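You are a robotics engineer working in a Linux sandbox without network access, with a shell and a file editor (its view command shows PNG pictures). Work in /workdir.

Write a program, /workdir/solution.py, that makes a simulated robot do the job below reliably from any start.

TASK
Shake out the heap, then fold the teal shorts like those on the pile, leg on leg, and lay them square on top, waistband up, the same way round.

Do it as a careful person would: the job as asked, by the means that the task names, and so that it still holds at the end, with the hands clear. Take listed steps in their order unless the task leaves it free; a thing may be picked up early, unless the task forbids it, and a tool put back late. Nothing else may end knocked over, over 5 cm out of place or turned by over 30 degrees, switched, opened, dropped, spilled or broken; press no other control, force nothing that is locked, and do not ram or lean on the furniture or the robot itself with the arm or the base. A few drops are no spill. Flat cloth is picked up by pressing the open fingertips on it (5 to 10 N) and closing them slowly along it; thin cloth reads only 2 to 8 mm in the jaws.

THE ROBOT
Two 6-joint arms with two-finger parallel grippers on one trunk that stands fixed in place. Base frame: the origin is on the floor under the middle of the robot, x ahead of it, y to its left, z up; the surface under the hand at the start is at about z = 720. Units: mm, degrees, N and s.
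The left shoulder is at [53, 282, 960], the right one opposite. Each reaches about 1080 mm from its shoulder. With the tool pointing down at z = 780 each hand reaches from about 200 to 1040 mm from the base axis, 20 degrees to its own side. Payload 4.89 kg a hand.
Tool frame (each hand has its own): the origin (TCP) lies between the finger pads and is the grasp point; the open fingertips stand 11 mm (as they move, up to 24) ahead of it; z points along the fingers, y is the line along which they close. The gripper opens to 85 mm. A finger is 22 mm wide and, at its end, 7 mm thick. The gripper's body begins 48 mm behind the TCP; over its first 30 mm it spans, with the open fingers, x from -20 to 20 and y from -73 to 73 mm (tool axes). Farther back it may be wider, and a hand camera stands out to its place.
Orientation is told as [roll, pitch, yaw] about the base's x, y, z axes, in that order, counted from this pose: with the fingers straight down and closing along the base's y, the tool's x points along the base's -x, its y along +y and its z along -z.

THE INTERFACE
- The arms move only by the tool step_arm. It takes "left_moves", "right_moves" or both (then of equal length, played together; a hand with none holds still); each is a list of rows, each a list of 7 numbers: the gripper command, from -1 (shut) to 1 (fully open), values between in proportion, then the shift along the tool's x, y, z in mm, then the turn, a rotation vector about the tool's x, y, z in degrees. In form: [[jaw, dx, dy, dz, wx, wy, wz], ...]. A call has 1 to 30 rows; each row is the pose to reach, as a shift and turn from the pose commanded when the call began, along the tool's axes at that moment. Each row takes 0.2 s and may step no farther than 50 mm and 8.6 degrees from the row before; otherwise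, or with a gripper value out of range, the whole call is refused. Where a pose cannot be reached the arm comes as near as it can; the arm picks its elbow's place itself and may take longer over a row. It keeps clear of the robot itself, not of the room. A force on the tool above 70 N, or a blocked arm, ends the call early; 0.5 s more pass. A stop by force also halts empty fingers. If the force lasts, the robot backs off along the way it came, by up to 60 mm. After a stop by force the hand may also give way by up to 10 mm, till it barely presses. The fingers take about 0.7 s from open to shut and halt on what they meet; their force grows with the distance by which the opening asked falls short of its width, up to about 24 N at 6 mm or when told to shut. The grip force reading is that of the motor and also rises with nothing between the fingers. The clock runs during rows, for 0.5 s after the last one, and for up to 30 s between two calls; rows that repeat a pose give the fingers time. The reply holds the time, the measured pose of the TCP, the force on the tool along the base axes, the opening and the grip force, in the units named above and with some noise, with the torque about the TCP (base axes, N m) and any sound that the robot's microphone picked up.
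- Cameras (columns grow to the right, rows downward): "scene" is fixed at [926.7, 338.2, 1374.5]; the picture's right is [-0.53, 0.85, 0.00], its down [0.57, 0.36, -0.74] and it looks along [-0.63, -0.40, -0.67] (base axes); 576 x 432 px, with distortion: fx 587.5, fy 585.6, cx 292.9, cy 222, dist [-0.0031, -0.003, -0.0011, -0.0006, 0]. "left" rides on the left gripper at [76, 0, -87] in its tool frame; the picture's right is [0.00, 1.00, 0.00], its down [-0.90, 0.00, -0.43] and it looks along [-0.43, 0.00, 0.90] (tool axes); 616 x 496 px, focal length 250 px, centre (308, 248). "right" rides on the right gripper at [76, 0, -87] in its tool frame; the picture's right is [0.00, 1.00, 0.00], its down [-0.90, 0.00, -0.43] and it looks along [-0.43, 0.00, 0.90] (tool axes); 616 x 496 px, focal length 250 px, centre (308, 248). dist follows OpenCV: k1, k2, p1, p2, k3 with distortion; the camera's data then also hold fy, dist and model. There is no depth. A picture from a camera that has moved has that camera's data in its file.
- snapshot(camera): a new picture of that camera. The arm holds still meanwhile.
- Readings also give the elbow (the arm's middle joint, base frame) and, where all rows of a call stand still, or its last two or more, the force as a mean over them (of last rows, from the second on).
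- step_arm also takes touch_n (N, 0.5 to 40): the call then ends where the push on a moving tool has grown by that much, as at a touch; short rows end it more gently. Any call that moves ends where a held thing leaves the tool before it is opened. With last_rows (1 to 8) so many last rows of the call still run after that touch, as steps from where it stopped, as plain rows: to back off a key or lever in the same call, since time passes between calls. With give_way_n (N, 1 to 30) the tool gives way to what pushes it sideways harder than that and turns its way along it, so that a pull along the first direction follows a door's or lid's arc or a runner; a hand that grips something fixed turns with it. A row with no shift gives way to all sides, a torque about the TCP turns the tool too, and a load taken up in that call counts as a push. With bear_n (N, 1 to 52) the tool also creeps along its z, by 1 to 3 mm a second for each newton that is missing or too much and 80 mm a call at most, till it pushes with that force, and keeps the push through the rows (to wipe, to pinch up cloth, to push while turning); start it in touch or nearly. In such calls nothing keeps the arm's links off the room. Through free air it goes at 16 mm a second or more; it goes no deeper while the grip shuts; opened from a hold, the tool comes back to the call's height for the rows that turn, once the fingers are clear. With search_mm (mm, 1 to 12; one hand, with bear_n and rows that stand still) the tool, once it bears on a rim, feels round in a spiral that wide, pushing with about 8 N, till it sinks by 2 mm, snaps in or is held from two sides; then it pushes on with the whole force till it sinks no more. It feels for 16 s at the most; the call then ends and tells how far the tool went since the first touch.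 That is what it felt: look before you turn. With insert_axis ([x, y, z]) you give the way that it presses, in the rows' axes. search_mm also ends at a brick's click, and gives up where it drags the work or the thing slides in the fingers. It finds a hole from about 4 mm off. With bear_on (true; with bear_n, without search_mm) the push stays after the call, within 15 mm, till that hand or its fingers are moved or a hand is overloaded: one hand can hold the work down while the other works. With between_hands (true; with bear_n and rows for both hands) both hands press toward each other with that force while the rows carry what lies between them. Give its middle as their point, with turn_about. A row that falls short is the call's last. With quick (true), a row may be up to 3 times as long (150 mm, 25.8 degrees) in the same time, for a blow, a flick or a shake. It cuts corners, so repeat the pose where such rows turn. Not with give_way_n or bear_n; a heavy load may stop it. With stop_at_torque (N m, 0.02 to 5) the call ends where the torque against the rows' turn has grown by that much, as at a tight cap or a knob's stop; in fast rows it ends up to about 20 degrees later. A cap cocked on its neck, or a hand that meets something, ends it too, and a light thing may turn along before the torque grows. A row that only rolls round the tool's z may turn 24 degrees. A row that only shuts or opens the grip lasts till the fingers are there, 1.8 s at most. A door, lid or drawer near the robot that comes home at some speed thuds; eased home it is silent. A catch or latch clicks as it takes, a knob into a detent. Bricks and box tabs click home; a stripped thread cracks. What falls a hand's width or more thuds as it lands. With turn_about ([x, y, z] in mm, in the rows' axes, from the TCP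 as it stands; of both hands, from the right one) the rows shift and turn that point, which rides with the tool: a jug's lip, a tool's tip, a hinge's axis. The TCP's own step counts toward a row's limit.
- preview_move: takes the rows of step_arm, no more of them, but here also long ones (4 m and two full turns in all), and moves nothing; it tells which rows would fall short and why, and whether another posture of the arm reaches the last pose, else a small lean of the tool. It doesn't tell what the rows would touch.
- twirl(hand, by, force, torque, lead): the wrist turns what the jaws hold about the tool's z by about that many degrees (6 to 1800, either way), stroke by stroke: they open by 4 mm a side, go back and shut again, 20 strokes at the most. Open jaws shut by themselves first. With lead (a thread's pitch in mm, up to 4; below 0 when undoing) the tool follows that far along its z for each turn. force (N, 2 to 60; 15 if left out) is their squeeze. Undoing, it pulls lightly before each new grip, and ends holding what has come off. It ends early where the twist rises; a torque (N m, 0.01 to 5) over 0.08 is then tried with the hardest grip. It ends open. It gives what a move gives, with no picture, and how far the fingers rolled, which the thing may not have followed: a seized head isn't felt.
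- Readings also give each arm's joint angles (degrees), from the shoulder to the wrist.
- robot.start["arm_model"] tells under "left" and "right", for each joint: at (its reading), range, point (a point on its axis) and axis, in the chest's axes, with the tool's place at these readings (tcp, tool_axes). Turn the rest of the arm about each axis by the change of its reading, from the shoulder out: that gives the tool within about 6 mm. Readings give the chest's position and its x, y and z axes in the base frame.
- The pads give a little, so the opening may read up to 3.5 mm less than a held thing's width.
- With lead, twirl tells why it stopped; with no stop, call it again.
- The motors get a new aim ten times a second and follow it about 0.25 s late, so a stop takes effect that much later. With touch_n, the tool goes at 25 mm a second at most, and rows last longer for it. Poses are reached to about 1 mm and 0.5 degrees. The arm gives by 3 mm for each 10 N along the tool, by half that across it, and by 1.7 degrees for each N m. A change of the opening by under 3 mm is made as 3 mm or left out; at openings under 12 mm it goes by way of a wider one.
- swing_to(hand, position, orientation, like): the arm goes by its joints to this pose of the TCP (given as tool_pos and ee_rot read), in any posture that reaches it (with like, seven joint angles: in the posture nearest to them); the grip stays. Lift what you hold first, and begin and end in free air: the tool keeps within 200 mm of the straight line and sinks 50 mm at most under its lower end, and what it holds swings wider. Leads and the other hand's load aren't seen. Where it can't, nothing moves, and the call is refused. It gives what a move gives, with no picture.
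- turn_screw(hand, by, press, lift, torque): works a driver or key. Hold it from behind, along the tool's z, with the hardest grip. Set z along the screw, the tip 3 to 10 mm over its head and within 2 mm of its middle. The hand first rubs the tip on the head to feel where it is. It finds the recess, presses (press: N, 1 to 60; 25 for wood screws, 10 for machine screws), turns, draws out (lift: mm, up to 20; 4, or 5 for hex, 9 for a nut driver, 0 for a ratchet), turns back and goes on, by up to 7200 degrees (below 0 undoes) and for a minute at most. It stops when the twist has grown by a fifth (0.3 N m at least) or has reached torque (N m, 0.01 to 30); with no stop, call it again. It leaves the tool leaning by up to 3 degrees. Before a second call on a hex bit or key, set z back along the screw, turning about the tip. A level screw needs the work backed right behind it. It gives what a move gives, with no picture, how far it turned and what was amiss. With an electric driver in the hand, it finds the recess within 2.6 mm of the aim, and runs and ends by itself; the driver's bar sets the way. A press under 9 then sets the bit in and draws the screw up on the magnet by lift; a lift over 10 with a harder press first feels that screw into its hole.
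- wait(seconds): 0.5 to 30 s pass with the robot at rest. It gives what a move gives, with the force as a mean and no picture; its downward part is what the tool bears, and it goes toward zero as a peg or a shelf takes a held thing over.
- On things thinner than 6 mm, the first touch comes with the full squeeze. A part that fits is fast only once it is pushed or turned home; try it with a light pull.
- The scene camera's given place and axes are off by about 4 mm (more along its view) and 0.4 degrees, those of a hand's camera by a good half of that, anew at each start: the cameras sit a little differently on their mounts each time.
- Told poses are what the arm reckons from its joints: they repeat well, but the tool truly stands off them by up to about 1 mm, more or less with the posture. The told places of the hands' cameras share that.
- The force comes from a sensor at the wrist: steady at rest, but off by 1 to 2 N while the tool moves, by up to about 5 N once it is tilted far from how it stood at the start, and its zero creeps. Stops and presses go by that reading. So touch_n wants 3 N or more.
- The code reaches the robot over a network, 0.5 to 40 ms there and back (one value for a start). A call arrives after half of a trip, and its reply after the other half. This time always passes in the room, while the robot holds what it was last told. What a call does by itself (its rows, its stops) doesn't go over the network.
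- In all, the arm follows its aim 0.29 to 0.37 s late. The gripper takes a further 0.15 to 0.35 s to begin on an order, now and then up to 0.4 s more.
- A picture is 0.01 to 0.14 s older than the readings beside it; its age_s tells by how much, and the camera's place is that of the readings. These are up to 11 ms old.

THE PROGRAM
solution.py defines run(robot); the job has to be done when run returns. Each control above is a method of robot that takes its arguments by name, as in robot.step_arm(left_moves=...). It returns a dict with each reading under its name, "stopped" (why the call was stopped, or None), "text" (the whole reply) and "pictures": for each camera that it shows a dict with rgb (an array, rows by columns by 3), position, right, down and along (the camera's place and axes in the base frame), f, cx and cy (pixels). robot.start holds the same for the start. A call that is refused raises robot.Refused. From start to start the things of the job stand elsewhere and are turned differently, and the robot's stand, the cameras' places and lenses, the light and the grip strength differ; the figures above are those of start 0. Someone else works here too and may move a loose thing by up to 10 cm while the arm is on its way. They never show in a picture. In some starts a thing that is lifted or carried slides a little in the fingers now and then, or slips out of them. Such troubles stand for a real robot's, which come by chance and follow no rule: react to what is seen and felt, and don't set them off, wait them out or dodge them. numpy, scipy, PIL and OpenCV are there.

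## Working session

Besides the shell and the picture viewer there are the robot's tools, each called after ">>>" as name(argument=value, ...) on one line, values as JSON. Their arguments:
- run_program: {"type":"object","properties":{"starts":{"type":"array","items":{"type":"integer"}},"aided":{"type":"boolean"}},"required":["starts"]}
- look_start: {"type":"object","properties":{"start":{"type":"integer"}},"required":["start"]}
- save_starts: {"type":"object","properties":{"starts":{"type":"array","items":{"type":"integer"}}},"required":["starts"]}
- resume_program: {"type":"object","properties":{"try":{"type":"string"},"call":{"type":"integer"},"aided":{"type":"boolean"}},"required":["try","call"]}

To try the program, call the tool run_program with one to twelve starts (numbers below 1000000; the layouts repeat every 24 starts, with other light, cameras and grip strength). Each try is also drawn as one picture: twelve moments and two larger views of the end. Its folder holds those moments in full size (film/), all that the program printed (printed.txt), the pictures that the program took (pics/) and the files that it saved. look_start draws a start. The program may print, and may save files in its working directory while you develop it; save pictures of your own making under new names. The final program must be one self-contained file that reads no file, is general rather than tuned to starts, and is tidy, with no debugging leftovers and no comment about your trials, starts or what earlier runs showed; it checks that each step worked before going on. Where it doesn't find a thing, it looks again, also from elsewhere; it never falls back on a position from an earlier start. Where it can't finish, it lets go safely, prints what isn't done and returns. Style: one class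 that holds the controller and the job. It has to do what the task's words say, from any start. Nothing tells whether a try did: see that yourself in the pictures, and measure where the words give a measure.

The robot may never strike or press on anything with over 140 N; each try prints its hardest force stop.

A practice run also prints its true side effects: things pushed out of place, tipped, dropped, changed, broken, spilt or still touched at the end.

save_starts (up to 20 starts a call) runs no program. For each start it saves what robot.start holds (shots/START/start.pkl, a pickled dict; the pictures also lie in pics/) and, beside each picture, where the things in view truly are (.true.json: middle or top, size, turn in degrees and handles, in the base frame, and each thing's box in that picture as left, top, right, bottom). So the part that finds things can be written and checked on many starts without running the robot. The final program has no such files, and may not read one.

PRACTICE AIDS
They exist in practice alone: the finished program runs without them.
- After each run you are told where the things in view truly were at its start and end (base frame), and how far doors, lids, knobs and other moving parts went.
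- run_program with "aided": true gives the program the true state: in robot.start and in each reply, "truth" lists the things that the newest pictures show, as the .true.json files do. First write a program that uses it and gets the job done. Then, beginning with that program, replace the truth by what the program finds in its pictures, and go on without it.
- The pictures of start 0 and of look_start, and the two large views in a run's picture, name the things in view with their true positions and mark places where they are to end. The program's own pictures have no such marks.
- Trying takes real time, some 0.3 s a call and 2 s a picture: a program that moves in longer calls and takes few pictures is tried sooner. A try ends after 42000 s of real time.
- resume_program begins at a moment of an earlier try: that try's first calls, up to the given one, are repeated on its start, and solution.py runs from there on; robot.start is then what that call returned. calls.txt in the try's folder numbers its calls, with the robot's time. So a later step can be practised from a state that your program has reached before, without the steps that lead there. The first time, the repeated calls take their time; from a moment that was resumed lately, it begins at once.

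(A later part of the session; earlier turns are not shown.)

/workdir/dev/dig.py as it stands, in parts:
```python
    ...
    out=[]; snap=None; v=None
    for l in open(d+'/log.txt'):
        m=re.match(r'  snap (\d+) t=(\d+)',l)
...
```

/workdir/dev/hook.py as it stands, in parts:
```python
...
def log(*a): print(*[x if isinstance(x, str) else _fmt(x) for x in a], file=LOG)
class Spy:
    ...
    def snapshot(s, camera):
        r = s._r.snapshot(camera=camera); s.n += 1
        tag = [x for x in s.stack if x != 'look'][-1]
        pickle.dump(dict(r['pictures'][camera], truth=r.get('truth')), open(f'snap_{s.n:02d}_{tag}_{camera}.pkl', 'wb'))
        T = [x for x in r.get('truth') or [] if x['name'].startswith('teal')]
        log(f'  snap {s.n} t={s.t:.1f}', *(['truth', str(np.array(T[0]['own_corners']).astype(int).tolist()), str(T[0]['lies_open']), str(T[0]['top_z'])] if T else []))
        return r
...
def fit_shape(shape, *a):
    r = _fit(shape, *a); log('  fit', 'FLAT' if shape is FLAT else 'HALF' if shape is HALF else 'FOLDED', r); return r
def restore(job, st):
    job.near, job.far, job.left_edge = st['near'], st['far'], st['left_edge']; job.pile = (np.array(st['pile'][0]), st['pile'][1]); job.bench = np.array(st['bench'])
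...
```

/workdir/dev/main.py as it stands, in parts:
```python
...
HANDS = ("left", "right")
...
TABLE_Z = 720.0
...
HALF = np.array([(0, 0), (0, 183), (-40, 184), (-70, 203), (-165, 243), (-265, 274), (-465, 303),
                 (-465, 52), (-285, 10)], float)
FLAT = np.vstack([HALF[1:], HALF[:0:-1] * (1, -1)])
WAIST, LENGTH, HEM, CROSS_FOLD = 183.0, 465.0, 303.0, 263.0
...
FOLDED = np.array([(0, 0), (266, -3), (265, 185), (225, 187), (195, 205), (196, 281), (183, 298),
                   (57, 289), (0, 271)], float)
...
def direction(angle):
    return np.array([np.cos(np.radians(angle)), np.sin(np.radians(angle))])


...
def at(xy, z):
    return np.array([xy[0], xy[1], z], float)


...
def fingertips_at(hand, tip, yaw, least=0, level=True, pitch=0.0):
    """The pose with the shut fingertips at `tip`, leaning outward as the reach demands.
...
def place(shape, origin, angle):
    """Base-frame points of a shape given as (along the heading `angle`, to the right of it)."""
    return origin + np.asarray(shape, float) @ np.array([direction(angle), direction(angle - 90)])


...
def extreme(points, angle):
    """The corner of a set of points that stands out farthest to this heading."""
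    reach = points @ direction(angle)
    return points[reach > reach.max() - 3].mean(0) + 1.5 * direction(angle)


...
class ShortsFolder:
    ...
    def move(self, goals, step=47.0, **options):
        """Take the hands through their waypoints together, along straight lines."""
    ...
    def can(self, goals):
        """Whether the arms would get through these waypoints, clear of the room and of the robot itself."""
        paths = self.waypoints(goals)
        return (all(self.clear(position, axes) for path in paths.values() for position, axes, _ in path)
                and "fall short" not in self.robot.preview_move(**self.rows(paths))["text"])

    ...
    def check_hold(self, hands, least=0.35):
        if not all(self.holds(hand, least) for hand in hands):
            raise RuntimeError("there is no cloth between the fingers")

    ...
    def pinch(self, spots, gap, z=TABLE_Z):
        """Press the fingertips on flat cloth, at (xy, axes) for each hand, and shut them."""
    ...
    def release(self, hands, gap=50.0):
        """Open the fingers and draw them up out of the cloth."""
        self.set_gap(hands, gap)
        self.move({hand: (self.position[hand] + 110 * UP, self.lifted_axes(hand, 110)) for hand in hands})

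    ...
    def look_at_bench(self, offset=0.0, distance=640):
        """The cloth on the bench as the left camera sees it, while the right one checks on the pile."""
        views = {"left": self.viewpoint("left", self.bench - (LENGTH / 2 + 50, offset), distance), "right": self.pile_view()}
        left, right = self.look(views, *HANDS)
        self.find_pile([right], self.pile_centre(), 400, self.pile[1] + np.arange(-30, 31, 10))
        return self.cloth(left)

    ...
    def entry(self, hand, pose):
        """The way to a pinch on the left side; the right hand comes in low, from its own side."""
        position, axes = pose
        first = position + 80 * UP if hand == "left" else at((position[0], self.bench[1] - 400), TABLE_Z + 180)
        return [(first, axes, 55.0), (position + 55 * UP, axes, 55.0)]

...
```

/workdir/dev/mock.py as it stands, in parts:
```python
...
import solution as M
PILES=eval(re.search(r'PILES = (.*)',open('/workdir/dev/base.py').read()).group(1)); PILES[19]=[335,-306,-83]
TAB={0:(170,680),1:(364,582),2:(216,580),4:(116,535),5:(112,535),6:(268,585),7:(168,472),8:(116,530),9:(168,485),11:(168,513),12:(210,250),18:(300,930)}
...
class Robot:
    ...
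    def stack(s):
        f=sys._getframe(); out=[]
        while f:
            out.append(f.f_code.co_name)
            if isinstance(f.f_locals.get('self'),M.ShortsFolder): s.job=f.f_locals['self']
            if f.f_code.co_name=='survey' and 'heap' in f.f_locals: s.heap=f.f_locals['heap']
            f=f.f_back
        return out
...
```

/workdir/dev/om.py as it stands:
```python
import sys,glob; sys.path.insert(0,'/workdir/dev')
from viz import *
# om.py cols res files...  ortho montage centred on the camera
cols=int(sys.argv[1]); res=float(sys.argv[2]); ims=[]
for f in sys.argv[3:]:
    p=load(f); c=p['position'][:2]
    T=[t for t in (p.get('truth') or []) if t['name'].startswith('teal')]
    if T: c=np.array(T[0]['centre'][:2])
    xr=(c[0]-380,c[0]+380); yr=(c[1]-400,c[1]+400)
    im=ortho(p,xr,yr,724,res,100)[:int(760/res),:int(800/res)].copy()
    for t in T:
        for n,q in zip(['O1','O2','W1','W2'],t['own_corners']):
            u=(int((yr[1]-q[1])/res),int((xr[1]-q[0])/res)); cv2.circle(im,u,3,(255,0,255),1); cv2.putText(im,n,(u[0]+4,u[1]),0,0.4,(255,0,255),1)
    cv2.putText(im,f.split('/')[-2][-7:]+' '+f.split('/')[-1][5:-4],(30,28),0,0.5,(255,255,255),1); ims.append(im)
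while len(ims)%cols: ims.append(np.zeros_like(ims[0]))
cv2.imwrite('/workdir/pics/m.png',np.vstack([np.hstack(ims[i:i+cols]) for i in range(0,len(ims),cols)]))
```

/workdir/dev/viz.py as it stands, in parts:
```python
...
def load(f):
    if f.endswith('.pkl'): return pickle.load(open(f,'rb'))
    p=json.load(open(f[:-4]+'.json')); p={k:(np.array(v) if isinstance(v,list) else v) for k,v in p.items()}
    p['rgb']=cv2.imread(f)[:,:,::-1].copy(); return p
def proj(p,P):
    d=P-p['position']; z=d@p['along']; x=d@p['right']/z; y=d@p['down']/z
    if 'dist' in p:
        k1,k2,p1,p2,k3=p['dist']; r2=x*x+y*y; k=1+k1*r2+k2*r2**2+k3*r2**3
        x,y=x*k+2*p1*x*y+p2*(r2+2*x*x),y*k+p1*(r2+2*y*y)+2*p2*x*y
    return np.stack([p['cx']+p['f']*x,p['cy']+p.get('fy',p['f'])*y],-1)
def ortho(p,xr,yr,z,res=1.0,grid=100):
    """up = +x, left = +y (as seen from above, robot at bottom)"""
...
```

View /workdir/pics/m.png

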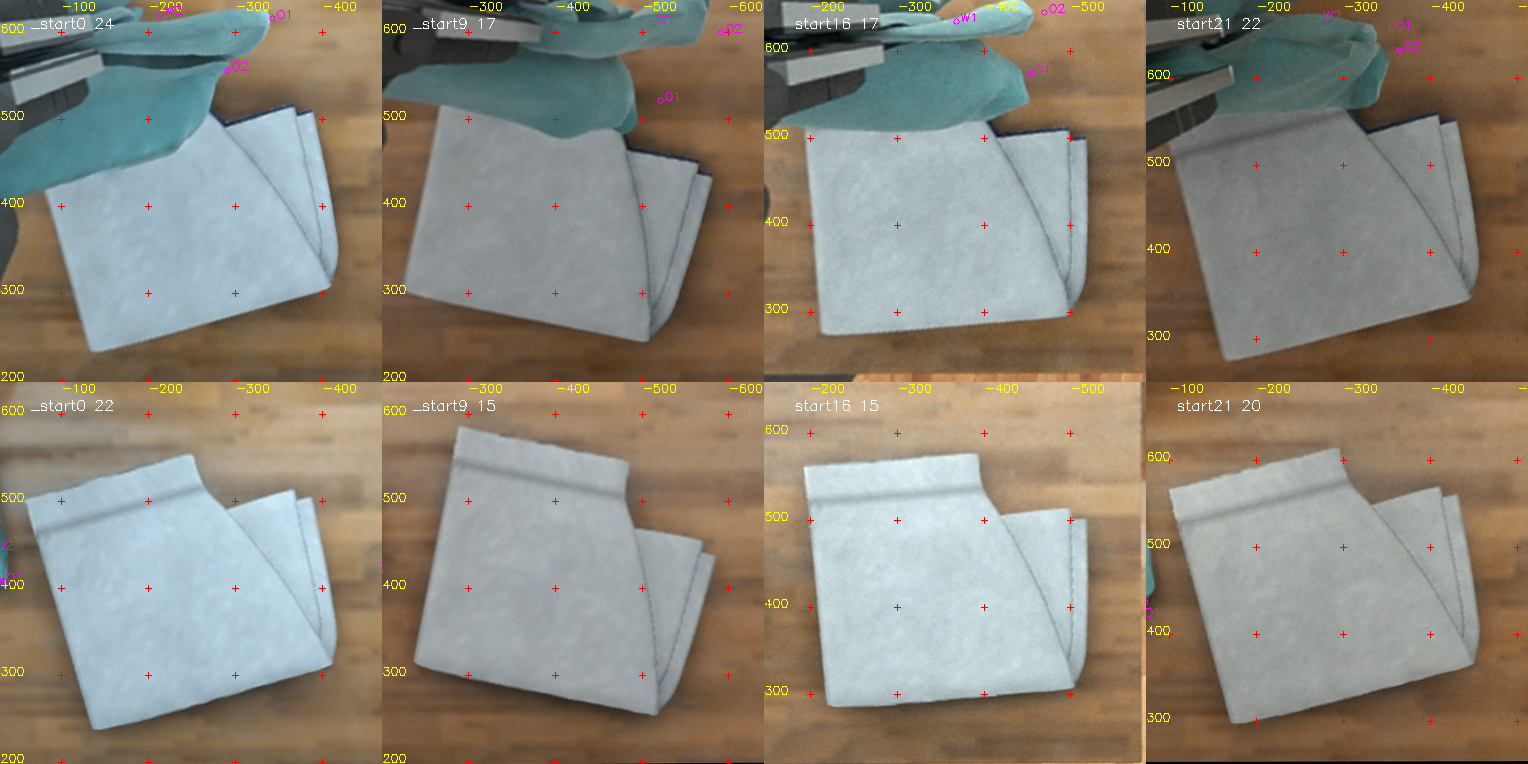

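View /workdir/runs/022_start16/film.png

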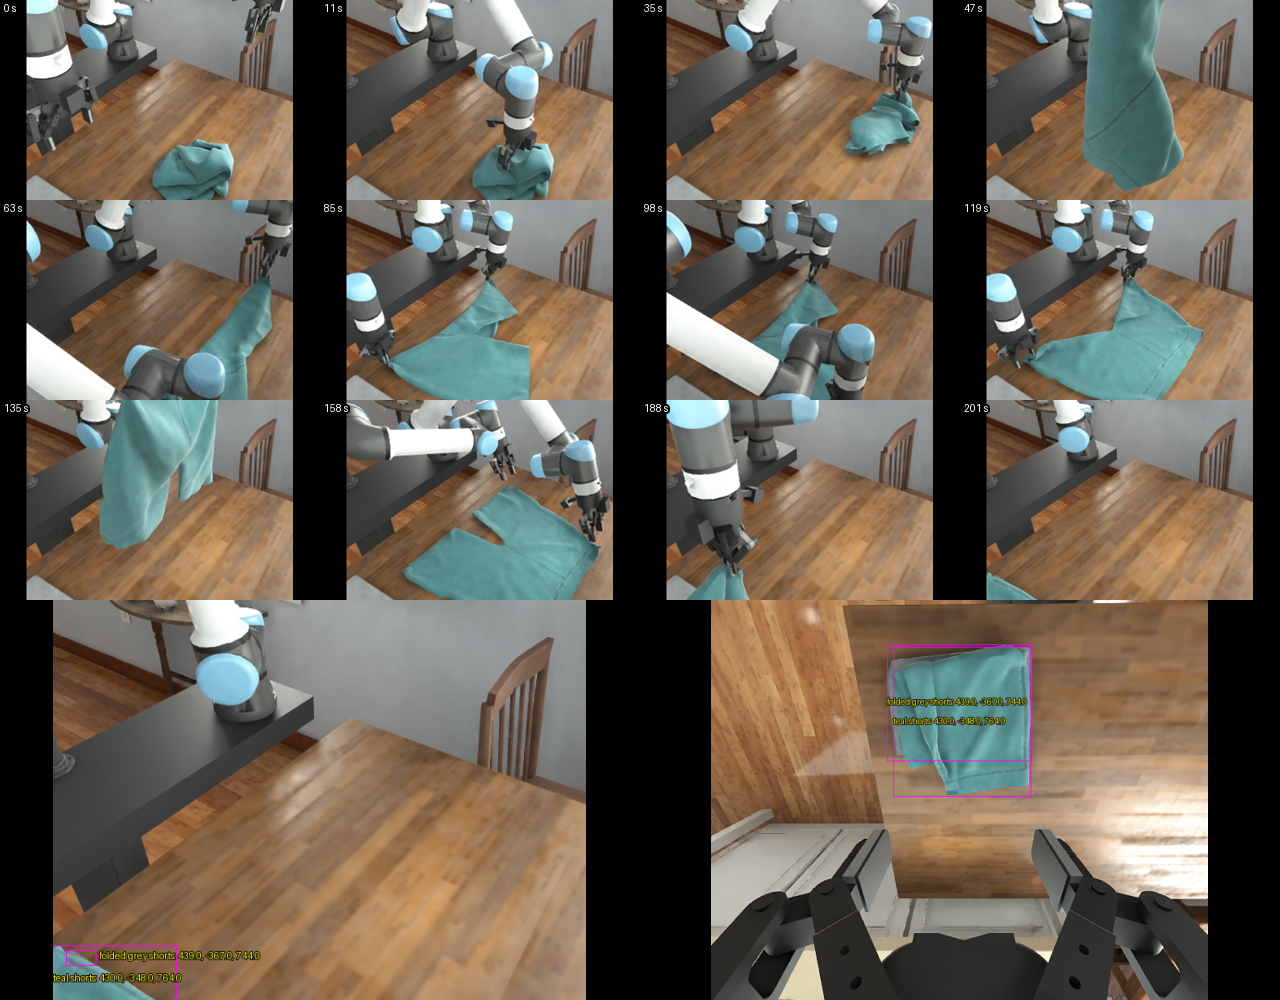

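```bash
cd /workdir; cat > dev/fin.py <<'EOF'
import sys,glob,re; sys.path.insert(0,'/workdir/dev')
from viz import *
import main as M
# fin.py cols res rundirs : last result picture in the pile's frame, with the pile's outline
cols=int(sys.argv[1]); res=float(sys.argv[2]); ims=[]
for d in sys.argv[3:]:
    fs=sorted(glob.glob(d+'/snap_*measure_result*.pkl'))
    if not fs: continue
    f=fs[-1]; p=load(f); L=open(d+'/log.txt').read()
    m=re.findall(r'PILE \(\[(-?\d+), (-?\d+)\], (-?[\d.]+)\)',L); T=[t for t in p.get('truth') or [] if 'grey' in t['name']]
    if m: o=np.array(m[-1][:2],float); a=float(m[-1][2])
    else:
        o,a=eval(re.findall(r"'pile': (\(.*?\)), 'bench'",L)[0]); o=np.array(o)
    us=np.arange(330,-50,-res); vs=np.arange(-45,345,res); Q=M.place(np.stack(np.meshgrid(us,vs,indexing='ij'),-1),o,a)
    uv=proj(p,np.dstack([Q,np.full(Q.shape[:2],760)])).astype(np.float32); im=cv2.remap(p['rgb'],uv[...,0],uv[...,1],cv2.INTER_CUBIC)[:,:,::-1].copy()
    cv2.polylines(im,[np.round(np.c_[(M.FOLDED[:,1]+45)/res,(330-M.FOLDED[:,0])/res]).astype(np.int32)],True,(0,0,255),1)
    cv2.putText(im,d.split('/')[-1],(3,14),0,0.5,(255,255,255),1); ims.append(im)
while len(ims)%cols: ims.append(np.zeros_like(ims[0]))
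cv2.imwrite('/workdir/pics/m.png',np.vstack([np.hstack(ims[i:i+cols]) for i in range(0,len(ims),cols)]))
EOF
python3 dev/fin.py 4 1.0 runs/022_start{0,9,16,21}; for s in 0 3 4 7 12 18; do echo == $s; grep -E "!!|preview" runs/022_start$s/log.txt | grep -v plan_fold | cut -c1-330; done
```

```text
== 0
  !! pinch_tips stopped in row 3 (left hand): the force on the tool passed its limit at 88 N (the readings are from after the stop); the commanded pose is now the measured one
== 3
  !! lay_by_waist None right hand out of reach, approached as far as the arm can: row 11 (row 11: the arm would meet the other arm; short by 11.0 mm and 1.0 degrees)
  !! let_go stopped in row 2 (left hand): the arm was blocked (arm near the other arm); the commanded pose is now the measured one left hand out of reach, approached as far as the arm can: row 1 (row 1: the arm would meet the other arm; short by 14.0 mm and 0.0 degrees) right hand out of reach, approached as far as the arm can: 
  !! pick_up stopped in row 2 (left hand): the force on the tool changed by as much as was asked; the commanded pose now lies on the row's line, as far along as the tool got
  !! lay_by_waist None left hand out of reach, approached as far as the arm can: row 11 (row 11: the arm would meet the other arm; short by 15.0 mm and 1.0 degrees) right hand out of reach, approached as far as the arm can: row 11 (row 11: the arm would meet the other arm; short by 11.0 mm and 1.0 degrees)
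  !! let_go None left hand out of reach, approached as far as the arm can: row 1 (row 1: the arm would meet the other arm; short by 14.0 mm and 0.0 degrees) right hand out of reach, approached as far as the arm can: row 1 (row 1: the arm would meet the other arm; short by 14.0 mm and 0.0 degrees)
== 4
  preview lay_on_pile left hand would fall short: row 3 (row 3: the arm would meet the other arm; short by 64.0 mm and 0.0 degrees; no clear posture reaches the last pose from here; it does with the tool turned by [0.0, 30
  preview lay_on_pile left hand would fall short: row 3, 4 (row 3: the arm would meet the other arm; short by 23.0 mm and 1.0 degrees; no clear posture reaches the last pose from here; it does with the tool turned by [0.0,
  preview lay_on_pile left hand would fall short: row 4 (row 4: the arm would meet the other arm; short by 48.0 mm and 0.0 degrees; another posture of the arm reaches the last pose)|right hand would fall short: row 4 (row 
  !! lay_on_pile None left hand out of reach, approached as far as the arm can: row 1 (row 1: the arm would meet the other arm; short by 37.0 mm and 0.0 degrees)
  !! let_go None left hand out of reach, approached as far as the arm can: row 1 (row 1: the arm would meet the other arm; short by 24.0 mm and 0.0 degrees)
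== 7
  preview lay_on_pile left hand would fall short: row 4 (row 4: the arm would meet the other arm; short by 25.0 mm and 0.0 degrees; another posture of the arm reaches the last pose)|right hand would fall short: row 4 (row 
  !! lay_on_pile None left hand out of reach, approached as far as the arm can: row 1 (row 1: the arm would meet the other arm; short by 21.0 mm and 0.0 degrees) right hand out of reach, approached as far as the arm can: row 1 (row 1: the arm would meet the other arm; short by 9.0 mm and 1.0 degrees)
  !! let_go stopped in row 1 (left hand): the arm was blocked (arm near the other arm); the commanded pose is now the measured one left hand out of reach, approached as far as the arm can: row 1 (row 1: the arm would meet the other arm; short by 13.0 mm and 0.0 degrees) right hand out of reach, approached as far as the arm can: 
  !! shake_and_trail None left hand out of reach, approached as far as the arm can: row 4 (row 4: the arm would meet the other arm; short by 27.0 mm and 2.0 degrees)
== 12
  !! pick_up stopped in row 2 (right hand): the force on the tool changed by as much as was asked; the commanded pose now lies on the row's line, as far along as the tool got
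== 18
  !! lay_by_waist stopped in row 8 (left hand): the arm was blocked (arm near the other arm); the commanded pose is now the measured one left hand out of reach, approached as far as the arm can: row 8 (row 8: the arm would meet the other arm; short by 12.0 mm and 1.0 degrees) right hand out of reach, approached as far as the arm
  !! lay_by_waist None left hand out of reach, approached as far as the arm can: row 8 (row 8: the arm would meet the other arm; short by 22.0 mm and 1.0 degrees) right hand out of reach, approached as far as the arm can: row 8 (row 8: the arm would meet the other arm; short by 27.0 mm and 3.0 degrees)
  !! let_go stopped in row 1 (left hand): the arm was blocked (arm near the other arm); the commanded pose is now the measured one left hand out of reach, approached as far as the arm can: row 1 (row 1: the arm would meet the other arm; short by 14.0 mm and 0.0 degrees) right hand out of reach, approached as far as the arm can: 
  !! pick_up stopped in row 2 (left hand): the force on the tool changed by as much as was asked; the commanded pose now lies on the row's line, as far along as the tool got
```

View /workdir/pics/m.png

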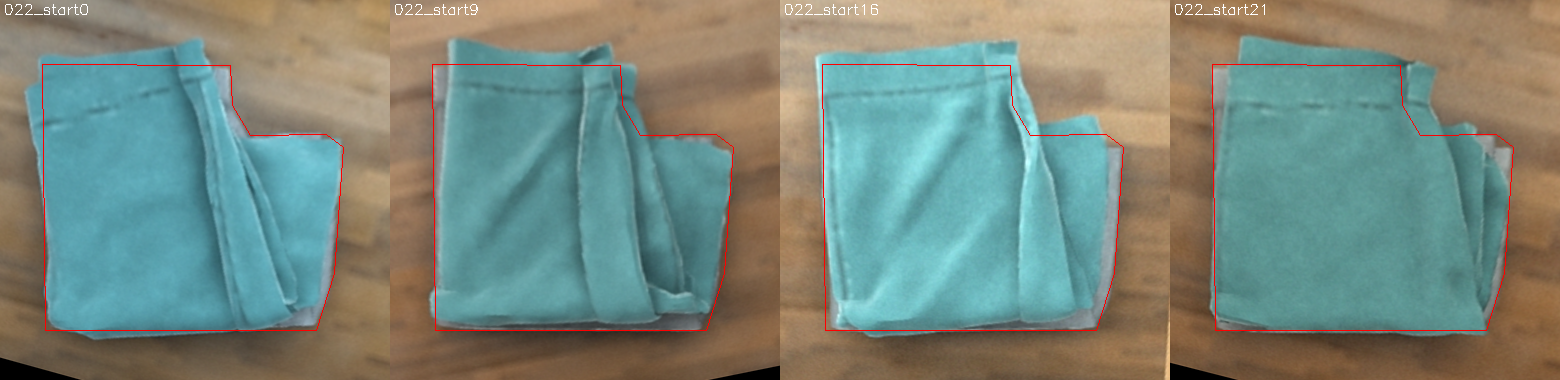

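```bash
cd /workdir; R=runs/022_start; python3 dev/om.py 6 2.9 ${R}0/snap_17* ${R}9/snap_12* ${R}16/snap_12* ${R}21/snap_17* ${R}2/snap_19* ${R}7/snap_12* ${R}0/snap_19*  ${R}4/snap_15* ; cp pics/m.png pics/m1.png; python3 - <<'EOF'
import sys,glob; sys.path.insert(0,'dev')
from viz import *
ims=[]
for s,n in ((0,21),(9,14),(16,14),(21,19),(2,21),(7,14),(4,17)):
    p=load(glob.glob(f'runs/022_start{s}/snap_{n:02d}*')[0]); T=[t for t in p['truth'] if t['name'].startswith('teal')][0]; c=T['centre']
    im=ortho(p,(c[0]-280,c[0]+280),(c[1]-190,c[1]+190),728,1.7,0)[:329,:223].copy()
    for k,q in zip(['O1','O2','W1','W2'],T['own_corners']):
        u=(int((c[1]+190-q[1])/1.7),int((c[0]+280-q[0])/1.7)); cv2.circle(im,u,2,(255,0,255),1)
    cv2.putText(im,str(s),(3,14),0,0.5,(255,255,255),1); ims.append(im)
a=cv2.imread('pics/m1.png'); b=np.hstack(ims); w=max(a.shape[1],b.shape[1])
cv2.imwrite('pics/m.png',np.vstack([np.pad(x,((0,0),(0,w-x.shape[1]),(0,0))) for x in (a,b)]))
EOF
for s in 0 9 16 21 2 7 4; do echo == $s; grep -E "plan_fold \(" runs/022_start$s/log.txt | cut -c1-200; done; cat dev/e8.py
```

```text
== 0
218.8-218.8 plan_fold (<(56359, 2)>, -0.01) -> None
232.6-232.6 plan_fold (<(55111, 2)>, -0.01) -> {left:([811, 448], 24, 0), right:([375, 455], 25, 55)}
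== 9
153.8-153.8 plan_fold (<(53349, 2)>, 0.19) -> {left:([837, 274], 24, 0), right:([422, 381], 0, 0)}
== 16
150.8-150.8 plan_fold (<(54996, 2)>, -1.80) -> {left:([836, 323], 24, -2), right:([424, 435], 24, -2)}
== 21
232.3-232.3 plan_fold (<(56152, 2)>, -0.21) -> {left:([838, 398], 24, 0), right:([415, 499], 25, 55)}
== 2
254.7-254.7 plan_fold (<(55597, 2)>, -0.41) -> {left:([831, 314], 24, 0), right:([437, 427], 21, 0)}
== 7
151.8-151.8 plan_fold (<(55027, 2)>, 0.09) -> {left:([837, 255], 24, 0), right:([428, 363], 0, 0)}
== 4
198.8-198.8 plan_fold (<(55410, 2)>, -0.42) -> {left:([804, 240], 24, 0), right:([394, 353], 0, 0)}
def arc(a, c, z0, lift, n=9):
    t = np.linspace(0, np.pi, n + 1)[1:]
    return [v3(a + (c - a) * (1 - np.cos(k)) / 2, z0 + lift * np.sin(k)) for k in t]
def job(robot):
    b = Base(robot)
    u = np.array([0.126, 0.992]); n = np.array([0.992, -0.126])
    A = {'right': np.array([325, -24.]), 'left': np.array([733, -102.])}
    B = {'right': np.array([360, 358.]), 'left': np.array([795, 412.])}
    b.pinch({k: (A[k] + 8 * u, -7.) for k in HANDS}, gap=55., n=1)
    b.snap('left', 'pinch'); b.snap('right', 'pinch')
    P = {k: arc(A[k] + 8 * u, B[k] - 22 * u, 762, 0.27 * np.linalg.norm(A[k] - B[k])) for k in HANDS}
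    b.go(**{k: [(p,) for p in P[k][:5]] for k in HANDS}); b.snap('scene', 'mid'); b.snap('left', 'mid')
    b.go(**{k: [(p,) for p in P[k][5:]] for k in HANDS}); b.info('over'); b.snap('left', 'end'); b.snap('right', 'end')
    b.release(HANDS)
    b.go(right=(np.array([450, -300, 1100.]), 0.), left=(np.array([700, 450, 1100.]), 0.)); b.go(left=b.view('left', [560, 250], 500)); b.snap('left', 'flat'); b.info('end')
```

View /workdir/pics/m.png

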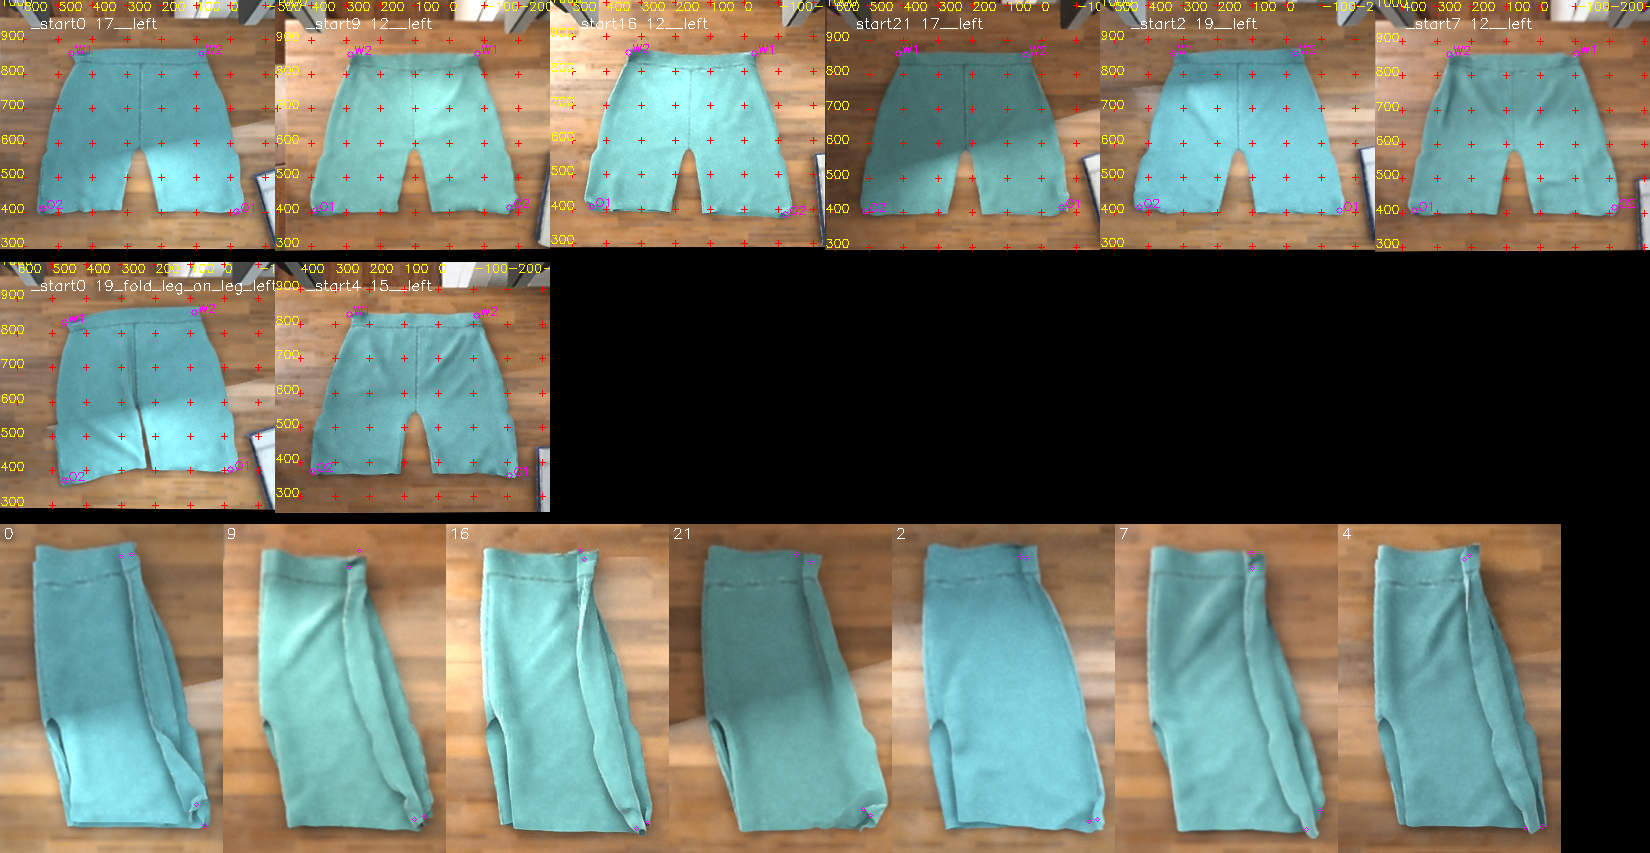

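```bash
cd /workdir; grep -n -E "snapshot|preview" runs/022_start9/calls.txt | sed -n 11,16p | cut -c1-120; grep -E "STATE|snap 1[23] |fit FLAT" runs/022_start9/log.txt | cut -c1-200; grep -n -E "snapshot|preview" runs/022_start16/calls.txt | sed -n 11,16p | cut -c1-120;  grep -E "STATE|snap 1[23] |fit FLAT" runs/022_start16/log.txt | cut -c1-200; grep -n -E "snapshot|preview" runs/022_start7/calls.txt | sed -n 11,16p | cut -c1-120; grep -E "STATE|snap 1[23] |fit FLAT" runs/022_start7/log.txt | cut -c1-200
```

```text
52:52 126.0 s snapshot
62:62 153.9 s snapshot
63:63 153.9 s snapshot
64:64 154.1 s preview_move
72:72 178.8 s snapshot
73:73 178.8 s snapshot
  STATE {'near': 160.0, 'far': 963.0, 'left_edge': 477.7225225225225, 'pile': ([312.2, -249.1], -11.0), 'bench': [850.0, 103.9]}
  snap 12 t=153.8 truth [[406, 391, 737], [413, -173, 731], [860, -80, 733], [857, 287, 727]] 0.91 748.0
  snap 13 t=153.8 truth [[406, 391, 737], [413, -173, 731], [860, -80, 733], [857, 287, 727]] 0.91 748.0
  fit FLAT ([862, 106], 0.19, 23)
52:52 123.5 s snapshot
62:62 150.8 s snapshot
63:63 150.8 s snapshot
64:64 151.1 s preview_move
72:72 174.1 s snapshot
73:73 174.1 s snapshot
  STATE {'near': 213.0, 'far': 1011.0, 'left_edge': 618.5230769230769, 'pile': ([291.8, -223.9], 4.0), 'bench': [850.0, 150.6]}
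  snap 12 t=150.8 truth [[407, 444, 728], [386, -118, 733], [851, -30, 731], [856, 337, 735]] 0.92 752.0
  snap 13 t=150.8 truth [[407, 444, 728], [386, -118, 733], [851, -30, 731], [856, 337, 735]] 0.92 752.0
  fit FLAT ([854, 154], -1.80, 26)
52:52 124.3 s snapshot
62:62 151.8 s snapshot
63:63 151.8 s snapshot
64:64 152.1 s preview_move
72:72 178.2 s snapshot
73:73 178.2 s snapshot
  STATE {'near': 160.0, 'far': 971.0, 'left_edge': 483.55254237288136, 'pile': ([236.3, -286.1], 2.0), 'bench': [850.0, 79.2]}
  snap 12 t=151.8 truth [[409, 367, 735], [418, -214, 728], [863, -104, 735], [861, 265, 734]] 0.91 750.0
  snap 13 t=151.8 truth [[409, 367, 735], [418, -214, 728], [863, -104, 735], [861, 265, 734]] 0.91 750.0
  fit FLAT ([863, 79], 0.09, 13)
```

```bash
cd /workdir; cat > dev/x4.py <<'EOF'
ST = {9: {'near': 160.0, 'far': 963.0, 'left_edge': 477.7, 'pile': ([312.2, -249.1], -11.0), 'bench': [850.0, 103.9]},
      16: {'near': 213.0, 'far': 1011.0, 'left_edge': 618.5, 'pile': ([291.8, -223.9], 4.0), 'bench': [850.0, 150.6]},
      7: {'near': 160.0, 'far': 971.0, 'left_edge': 483.5, 'pile': ([236.3, -286.1], 2.0), 'bench': [850.0, 79.2]}}
def path3(hand, source, target, angle, down, along, inside, t0, t1, e_along, e_inside, lean, swing, arc=0.27, slack=0, low=18):
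    start = place([(-down * along, inside)], source, angle)[0]
    end = place([(-down * e_along, -e_inside)], target, angle)[0]
    path = []
    for phase in np.linspace(0, np.pi, 10):
        height = low + arc * np.linalg.norm(end - start) * np.sin(phase)
        tip = at(start + (end - start) * (1 - np.cos(phase)) / 2 - down * slack * np.sin(phase) * direction(angle), TABLE_Z + height)
        least = lean * (1 if down > 0 else 1 - phase / np.pi) + swing * np.sin(phase)
        path.append(fingertips_at(hand, tip, angle + t0 + (t1 - t0) * (1 - np.cos(phase)) / 2, int(least), level=phase == 0))
    return start, path
def dev_job(job):
    restore(job, ST[NO]); log('VARIANT', repr(V))
    cloth = job.look_at_bench(); _, angle, _ = fit_shape(FLAT, cloth, job.bench, 0.)
    waist = extreme(cloth, angle + 40), extreme(cloth, angle - 40), angle, 1
    hem = extreme(cloth, angle + 140), extreme(cloth, angle - 140), angle, -1
    plan = {'left': path3('left', *waist, *V['w'], **V.get('k', {})), 'right': path3('right', *hem, *V['h'], **V.get('k', {}))}
    log('can', job.can({hand: job.entry(hand, path[0]) + path for hand, (_, path) in plan.items()}))
    job.move({hand: job.entry(hand, path[0]) for hand, (_, path) in plan.items()})
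    job.pinch({hand: (spot, path[0][1]) for hand, (spot, path) in plan.items()}, V['gap'])
    def pics():
        if V.get('pics'): job.robot.snapshot(camera='left'); job.robot.snapshot(camera='right'); job.robot.snapshot(camera='scene')
    if V.get('pics'):
        pics()
        for a, b in ((1, 3), (3, 6), (6, 10)): job.move({hand: path[a:b] for hand, (_, path) in plan.items()}); pics()
    else: job.move({hand: path[1:] for hand, (_, path) in plan.items()}, step=V.get('step', 47))
    job.check_hold(HANDS); job.release(HANDS, V.get('open', 50.))
    fit_shape(HALF, job.look_at_bench(HEM / 2, 480), job.bench, 0.)
EOF
cat > dev/v.sh <<'EOF'
#!/bin/bash
# v.sh experiment 'python settings'
cd /workdir; (cat dev/main.py dev/hook.py dev/$1.py; echo "$2") > solution.py
EOF
chmod +x dev/v.sh; dev/v.sh x4 "NO=9; V=dict(w=(25,8,0,0,25,22,24,0), h=(25,8,0,0,25,22,0,30), gap=55., pics=1)"
```

```text
(no output)
```

>>> resume_program(try="022_start9", call=61, aided=true)

```text
start 9: the program ran to its end; ended at 181 s after 27 calls; force stops 0; side effects: none; picture: runs/023_start9/film.png
truly, at the start (base frame, mm): teal shorts middle [534.0, -93.0, 752.0], its own corners (two of the hem, then the upper outer ends) [[554.0, -47.0, 721.0], [443.0, -34.0, 721.0], [404.0, -143.0, 725.0], [535.0, -192.0, 723.0]], the middle of its top edge [452.0, -102.0, 721.0], 18% lying open; folded grey shorts middle [417.0, -421.0, 744.0], turned -101.0 degrees; folded blue shorts middle [409.0, -416.0, 728.0], turned -102.0 degrees
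truly, at the end (base frame, mm): teal shorts middle [637.0, -21.0, 728.0], its own corners (two of the hem, then the upper outer ends) [[413.0, -150.0, 753.0], [418.0, -179.0, 726.0], [874.0, -55.0, 723.0], [843.0, -37.0, 755.0]], the middle of its top edge [867.0, 97.0, 744.0], 45% lying open; folded grey shorts middle [417.0, -421.0, 744.0], turned -101.0 degrees; folded blue shorts middle [409.0, -416.0, 728.0], turned -102.0 degrees
```

```bash
cd /workdir; cat runs/023*/log.txt | cut -c1-170; ls runs/023*/pics | head -30
```

```text
VARIANT {'w': (25, 8, 0, 0, 25, 22, 24, 0), 'h': (25, 8, 0, 0, 25, 22, 0, 30), 'gap': 55.0, 'pics': 1}
  snap 1 t=154.9 truth [[406, 391, 737], [413, -173, 731], [860, -80, 733], [857, 287, 727]] 0.91 748.0
  snap 2 t=154.9 truth [[406, 391, 737], [413, -173, 731], [860, -80, 733], [857, 287, 727]] 0.91 748.0
  fit FLAT ([861, 105], 0.10, 23)
can True
  bear l [830, 271, 749] F[1, 0, 8] w7.2 r [419, 381, 746] F[1, -1, 8] w4.0
  snap 3 t=168.6 truth [[406, 383, 737], [421, -168, 730], [868, -64, 732], [857, 285, 733]] 0.89 755.0
  snap 4 t=168.6 truth [[406, 383, 737], [421, -168, 730], [868, -64, 732], [857, 285, 733]] 0.89 755.0
  snap 5 t=168.6 truth [[406, 383, 737], [421, -168, 730], [868, -64, 732], [857, 285, 733]] 0.89 755.0
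  snap 6 t=171.0 truth [[407, 316, 839], [421, -168, 730], [868, -64, 732], [853, 251, 796]] 0.8 853.0
  snap 7 t=171.0 truth [[407, 316, 839], [421, -168, 730], [868, -64, 732], [853, 251, 796]] 0.8 853.0
  snap 8 t=171.0 truth [[407, 316, 839], [421, -168, 730], [868, -64, 732], [853, 251, 796]] 0.8 853.0
  snap 9 t=173.2 truth [[409, 64, 885], [421, -168, 730], [867, -65, 732], [850, 95, 824]] 0.53 907.0
  snap 10 t=173.2 truth [[409, 64, 885], [421, -168, 730], [867, -65, 732], [850, 95, 823]] 0.53 907.0
  snap 11 t=173.2 truth [[409, 64, 885], [421, -168, 730], [867, -65, 732], [850, 95, 824]] 0.53 907.0
  snap 12 t=175.7 truth [[415, -151, 750], [420, -177, 725], [874, -68, 723], [847, -38, 739]] 0.44 763.0
  snap 13 t=175.7 truth [[415, -151, 750], [420, -177, 725], [874, -68, 723], [847, -38, 739]] 0.44 763.0
  snap 14 t=175.7 truth [[415, -151, 750], [420, -177, 725], [874, -68, 723], [847, -38, 739]] 0.44 763.0
  snap 15 t=181.1 truth [[413, -150, 753], [418, -179, 726], [874, -55, 723], [843, -37, 755]] 0.45 765.0
  snap 16 t=181.1 truth [[413, -150, 753], [418, -179, 726], [874, -55, 723], [843, -37, 755]] 0.45 765.0
  fit HALF ([861, 119], 1.50, 18)
086_left.json
086_left.png
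087_right.json
087_right.png
093_left.json
093_left.png
094_right.json
094_right.png
095_scene.json
095_scene.png
097_left.json
097_left.png
098_right.json
098_right.png
099_scene.json
099_scene.png
101_left.json
101_left.png
102_right.json
102_right.png
103_scene.json
103_scene.png
105_left.json
105_left.png
106_right.json
106_right.png
107_scene.json
107_scene.png
111_left.json
111_left.png
```

```bash
cd /workdir; python3 - <<'EOF'
import cv2,glob,numpy as np
d='runs/023_start9/pics/'
rows=[]
for cam,ids in (('left',(93,97,101,105)),('right',(94,98,102,106)),('scene',(95,99,103,107))):
    r=[]
    for i in ids:
        im=cv2.imread(f'{d}{i:03d}_{cam}.png')
        im=im[130:400,128:488] if cam!='scene' else cv2.resize(im,(360,270),interpolation=cv2.INTER_AREA)
        r.append(im)
    rows.append(np.hstack(r))
cv2.imwrite('pics/m.png',np.vstack(rows))
EOF
```

```text
(no output)
```

View /workdir/pics/m.png

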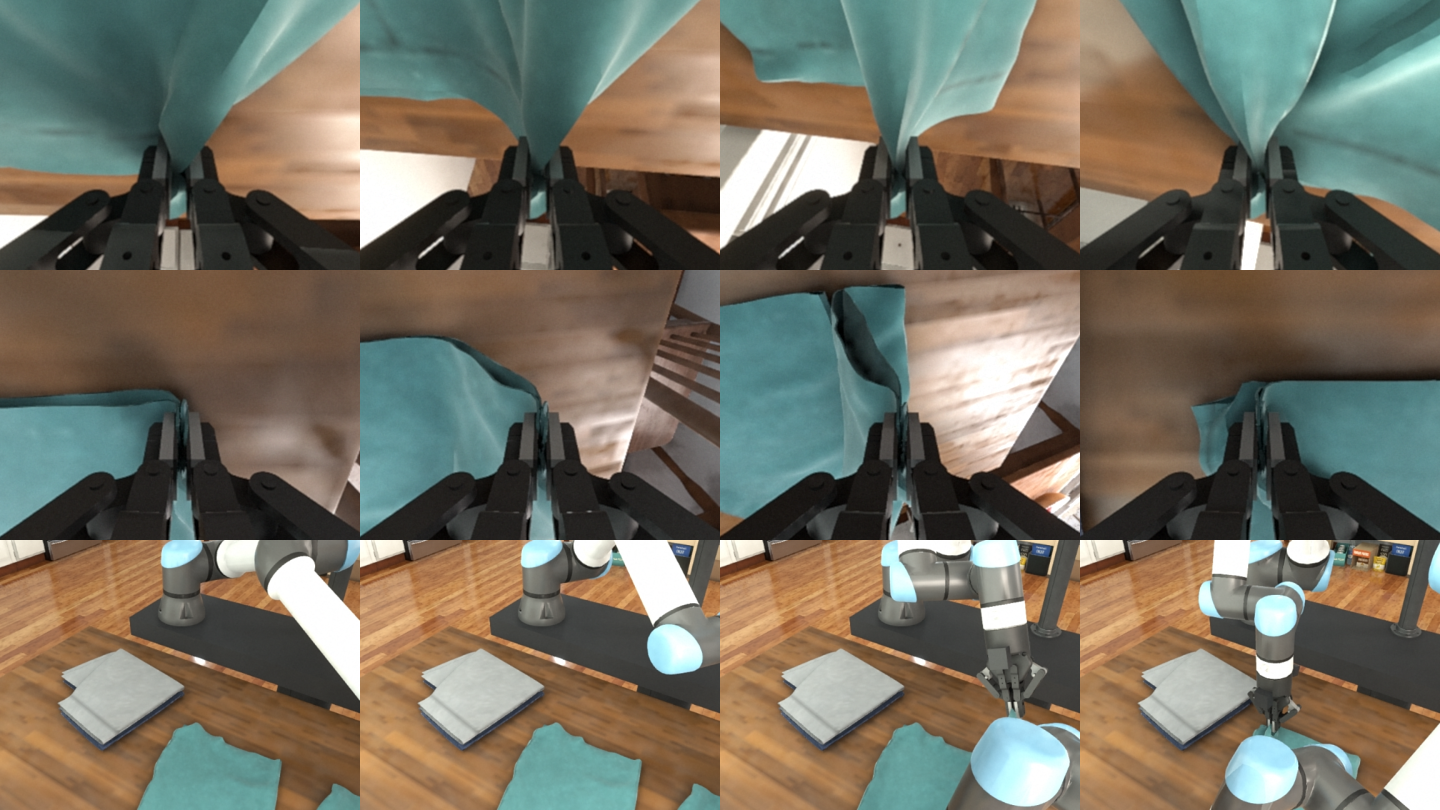

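```bash
cd /workdir; cat > dev/half.py <<'EOF'
import sys,glob,re; sys.path.insert(0,'/workdir/dev')
from viz import *
# half.py res rundirs : last left picture, upright, round the cloth
res=float(sys.argv[1]); ims=[]
for d in sys.argv[2:]:
    f=d if d.endswith('.pkl') else sorted(glob.glob(d+'/snap_*left.pkl'))[-1]; p=load(f); T=[t for t in p['truth'] if t['name'].startswith('teal')][0]; c=T['centre']
    im=ortho(p,(c[0]-280,c[0]+280),(c[1]-190,c[1]+190),728,res,0)[:int(560/res),:int(380/res)].copy()
    for q in T['own_corners']: cv2.circle(im,(int((c[1]+190-q[1])/res),int((c[0]+280-q[0])/res)),2,(255,0,255),1)
    cv2.putText(im,f.split('/')[1]+f" top{T['top_z']:.0f}",(3,14),0,0.45,(255,255,255),1); ims.append(im)
cols=min(len(ims),int(1600/ims[0].shape[1]))
while len(ims)%cols: ims.append(np.zeros_like(ims[0]))
cv2.imwrite('/workdir/pics/m.png',np.vstack([np.hstack(ims[i:i+cols]) for i in range(0,len(ims),cols)]))
EOF
dev/v.sh x4 "NO=9; V=dict(w=(22,-3,0,0,22,10,24,0), h=(25,0,0,0,25,12,0,30), gap=44.)"
```

```text
(no output)
```

>>> resume_program(try="022_start9", call=61, aided=true)

```text
start 9: the program ran to its end; ended at 176 s after 13 calls; force stops 0; side effects: none; picture: runs/024_start9/film.png
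truly, at the start (base frame, mm): teal shorts middle [534.0, -93.0, 752.0], its own corners (two of the hem, then the upper outer ends) [[554.0, -47.0, 721.0], [443.0, -34.0, 721.0], [404.0, -143.0, 725.0], [535.0, -192.0, 723.0]], the middle of its top edge [452.0, -102.0, 721.0], 18% lying open; folded grey shorts middle [417.0, -421.0, 744.0], turned -101.0 degrees; folded blue shorts middle [409.0, -416.0, 728.0], turned -102.0 degrees
truly, at the end (base frame, mm): teal shorts middle [637.0, -22.0, 728.0], its own corners (two of the hem, then the upper outer ends) [[408.0, -182.0, 744.0], [420.0, -178.0, 727.0], [875.0, -64.0, 723.0], [842.0, -56.0, 754.0]], the middle of its top edge [871.0, 98.0, 741.0], 46% lying open; folded grey shorts middle [417.0, -421.0, 744.0], turned -101.0 degrees; folded blue shorts middle [409.0, -416.0, 728.0], turned -102.0 degrees
```

```bash
cd /workdir; dev/v.sh x4 "NO=9; V=dict(w=(7,7,45,-45,7,7,0,0), h=(8,8,-45,45,8,8,0,30), gap=50.)"; sed -i 's/least = lean \* (1 if down > 0 else 1 - phase \/ np.pi) + swing \* np.sin(phase)$/&; least = 24 if down > 0 and phase > 0 else least/' solution.py
```

```text
(no output)
```

>>> resume_program(try="022_start9", call=61, aided=true)

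```text
start 9: the program ran to its end; ended at 161 s after 5 calls; force stops 0; side effects: none; picture: runs/025_start9/film.png
truly, at the start (base frame, mm): teal shorts middle [534.0, -93.0, 752.0], its own corners (two of the hem, then the upper outer ends) [[554.0, -47.0, 721.0], [443.0, -34.0, 721.0], [404.0, -143.0, 725.0], [535.0, -192.0, 723.0]], the middle of its top edge [452.0, -102.0, 721.0], 18% lying open; folded grey shorts middle [417.0, -421.0, 744.0], turned -101.0 degrees; folded blue shorts middle [409.0, -416.0, 728.0], turned -102.0 degrees
truly, at the end (base frame, mm): teal shorts middle [636.0, 107.0, 724.0], its own corners (two of the hem, then the upper outer ends) [[406.0, 391.0, 737.0], [413.0, -173.0, 731.0], [860.0, -80.0, 733.0], [857.0, 287.0, 727.0]], the middle of its top edge [869.0, 108.0, 725.0], 91% lying open
EXC an arm fell short of its goal
```

```bash
cd /workdir; dev/v.sh x4 "NO=9; V=dict(w=(22,-3,0,0,22,10,24,0), h=(25,0,0,0,25,12,0,30), gap=44., k=dict(arc=0.16))"
```

```text
(no output)
```

>>> resume_program(try="022_start9", call=61, aided=true)

```text
start 9: the program ran to its end; ended at 175 s after 13 calls; force stops 0; side effects: none; picture: runs/026_start9/film.png
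truly, at the start (base frame, mm): teal shorts middle [534.0, -93.0, 752.0], its own corners (two of the hem, then the upper outer ends) [[554.0, -47.0, 721.0], [443.0, -34.0, 721.0], [404.0, -143.0, 725.0], [535.0, -192.0, 723.0]], the middle of its top edge [452.0, -102.0, 721.0], 18% lying open; folded grey shorts middle [417.0, -421.0, 744.0], turned -101.0 degrees; folded blue shorts middle [409.0, -416.0, 728.0], turned -102.0 degrees
truly, at the end (base frame, mm): teal shorts middle [636.0, -22.0, 728.0], its own corners (two of the hem, then the upper outer ends) [[410.0, -181.0, 744.0], [416.0, -182.0, 727.0], [874.0, -65.0, 723.0], [842.0, -53.0, 755.0]], the middle of its top edge [870.0, 98.0, 741.0], 46% lying open; folded grey shorts middle [417.0, -421.0, 744.0], turned -101.0 degrees; folded blue shorts middle [409.0, -416.0, 728.0], turned -102.0 degrees
```

```bash
cd /workdir; grep -hE "can|bear|HALF|RAISED|Error" runs/02[456]*/log.txt | cut -c1-170; python3 dev/half.py 1.3 runs/02[3456]_*
```

```text
can True
  bear l [835, 283, 749] F[0, 0, 8] w4.5 r [419, 391, 746] F[1, 0, 8] w2.5
  fit HALF ([862, 113], 0.33, 15)
can False
  !!  None right hand out of reach, approached as far as the arm can: row 23 (row 23: the arm would meet the other arm; short by 33.0 mm and 0.0 degrees)
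    raise RuntimeError("an arm fell short of its goal")
RuntimeError: an arm fell short of its goal
can True
  bear l [834, 283, 749] F[0, 0, 8] w4.0 r [419, 391, 746] F[1, -1, 7] w2.5
  fit HALF ([861, 113], 0.48, 15)
```

View /workdir/pics/m.png

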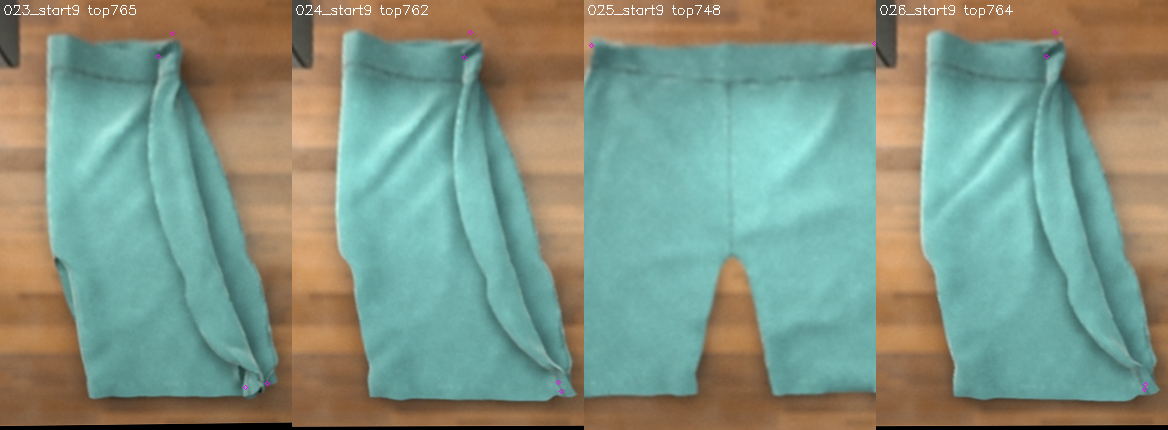

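```bash
cd /workdir; dev/v.sh x4 "NO=9; V=dict(w=(75,-22,0,0,75,-10,24,0), h=(70,10,0,0,70,22,0,30), gap=44.)"
```

```text
(no output)
```

>>> resume_program(try="022_start9", call=61, aided=true)

```text
start 9: the program ran to its end; ended at 161 s after 5 calls; force stops 0; side effects: none; picture: runs/027_start9/film.png
truly, at the start (base frame, mm): teal shorts middle [534.0, -93.0, 752.0], its own corners (two of the hem, then the upper outer ends) [[554.0, -47.0, 721.0], [443.0, -34.0, 721.0], [404.0, -143.0, 725.0], [535.0, -192.0, 723.0]], the middle of its top edge [452.0, -102.0, 721.0], 18% lying open; folded grey shorts middle [417.0, -421.0, 744.0], turned -101.0 degrees; folded blue shorts middle [409.0, -416.0, 728.0], turned -102.0 degrees
truly, at the end (base frame, mm): teal shorts middle [636.0, 107.0, 724.0], its own corners (two of the hem, then the upper outer ends) [[406.0, 391.0, 737.0], [413.0, -173.0, 731.0], [860.0, -80.0, 733.0], [857.0, 287.0, 727.0]], the middle of its top edge [869.0, 108.0, 725.0], 91% lying open
EXC an arm fell short of its goal
```

```bash
cd /workdir; dev/v.sh x4 "NO=9; V=dict(w=(110,-37,0,0,110,-25,24,0), h=(100,14,0,0,100,26,0,30), gap=44.)"
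```

```text
(no output)
```

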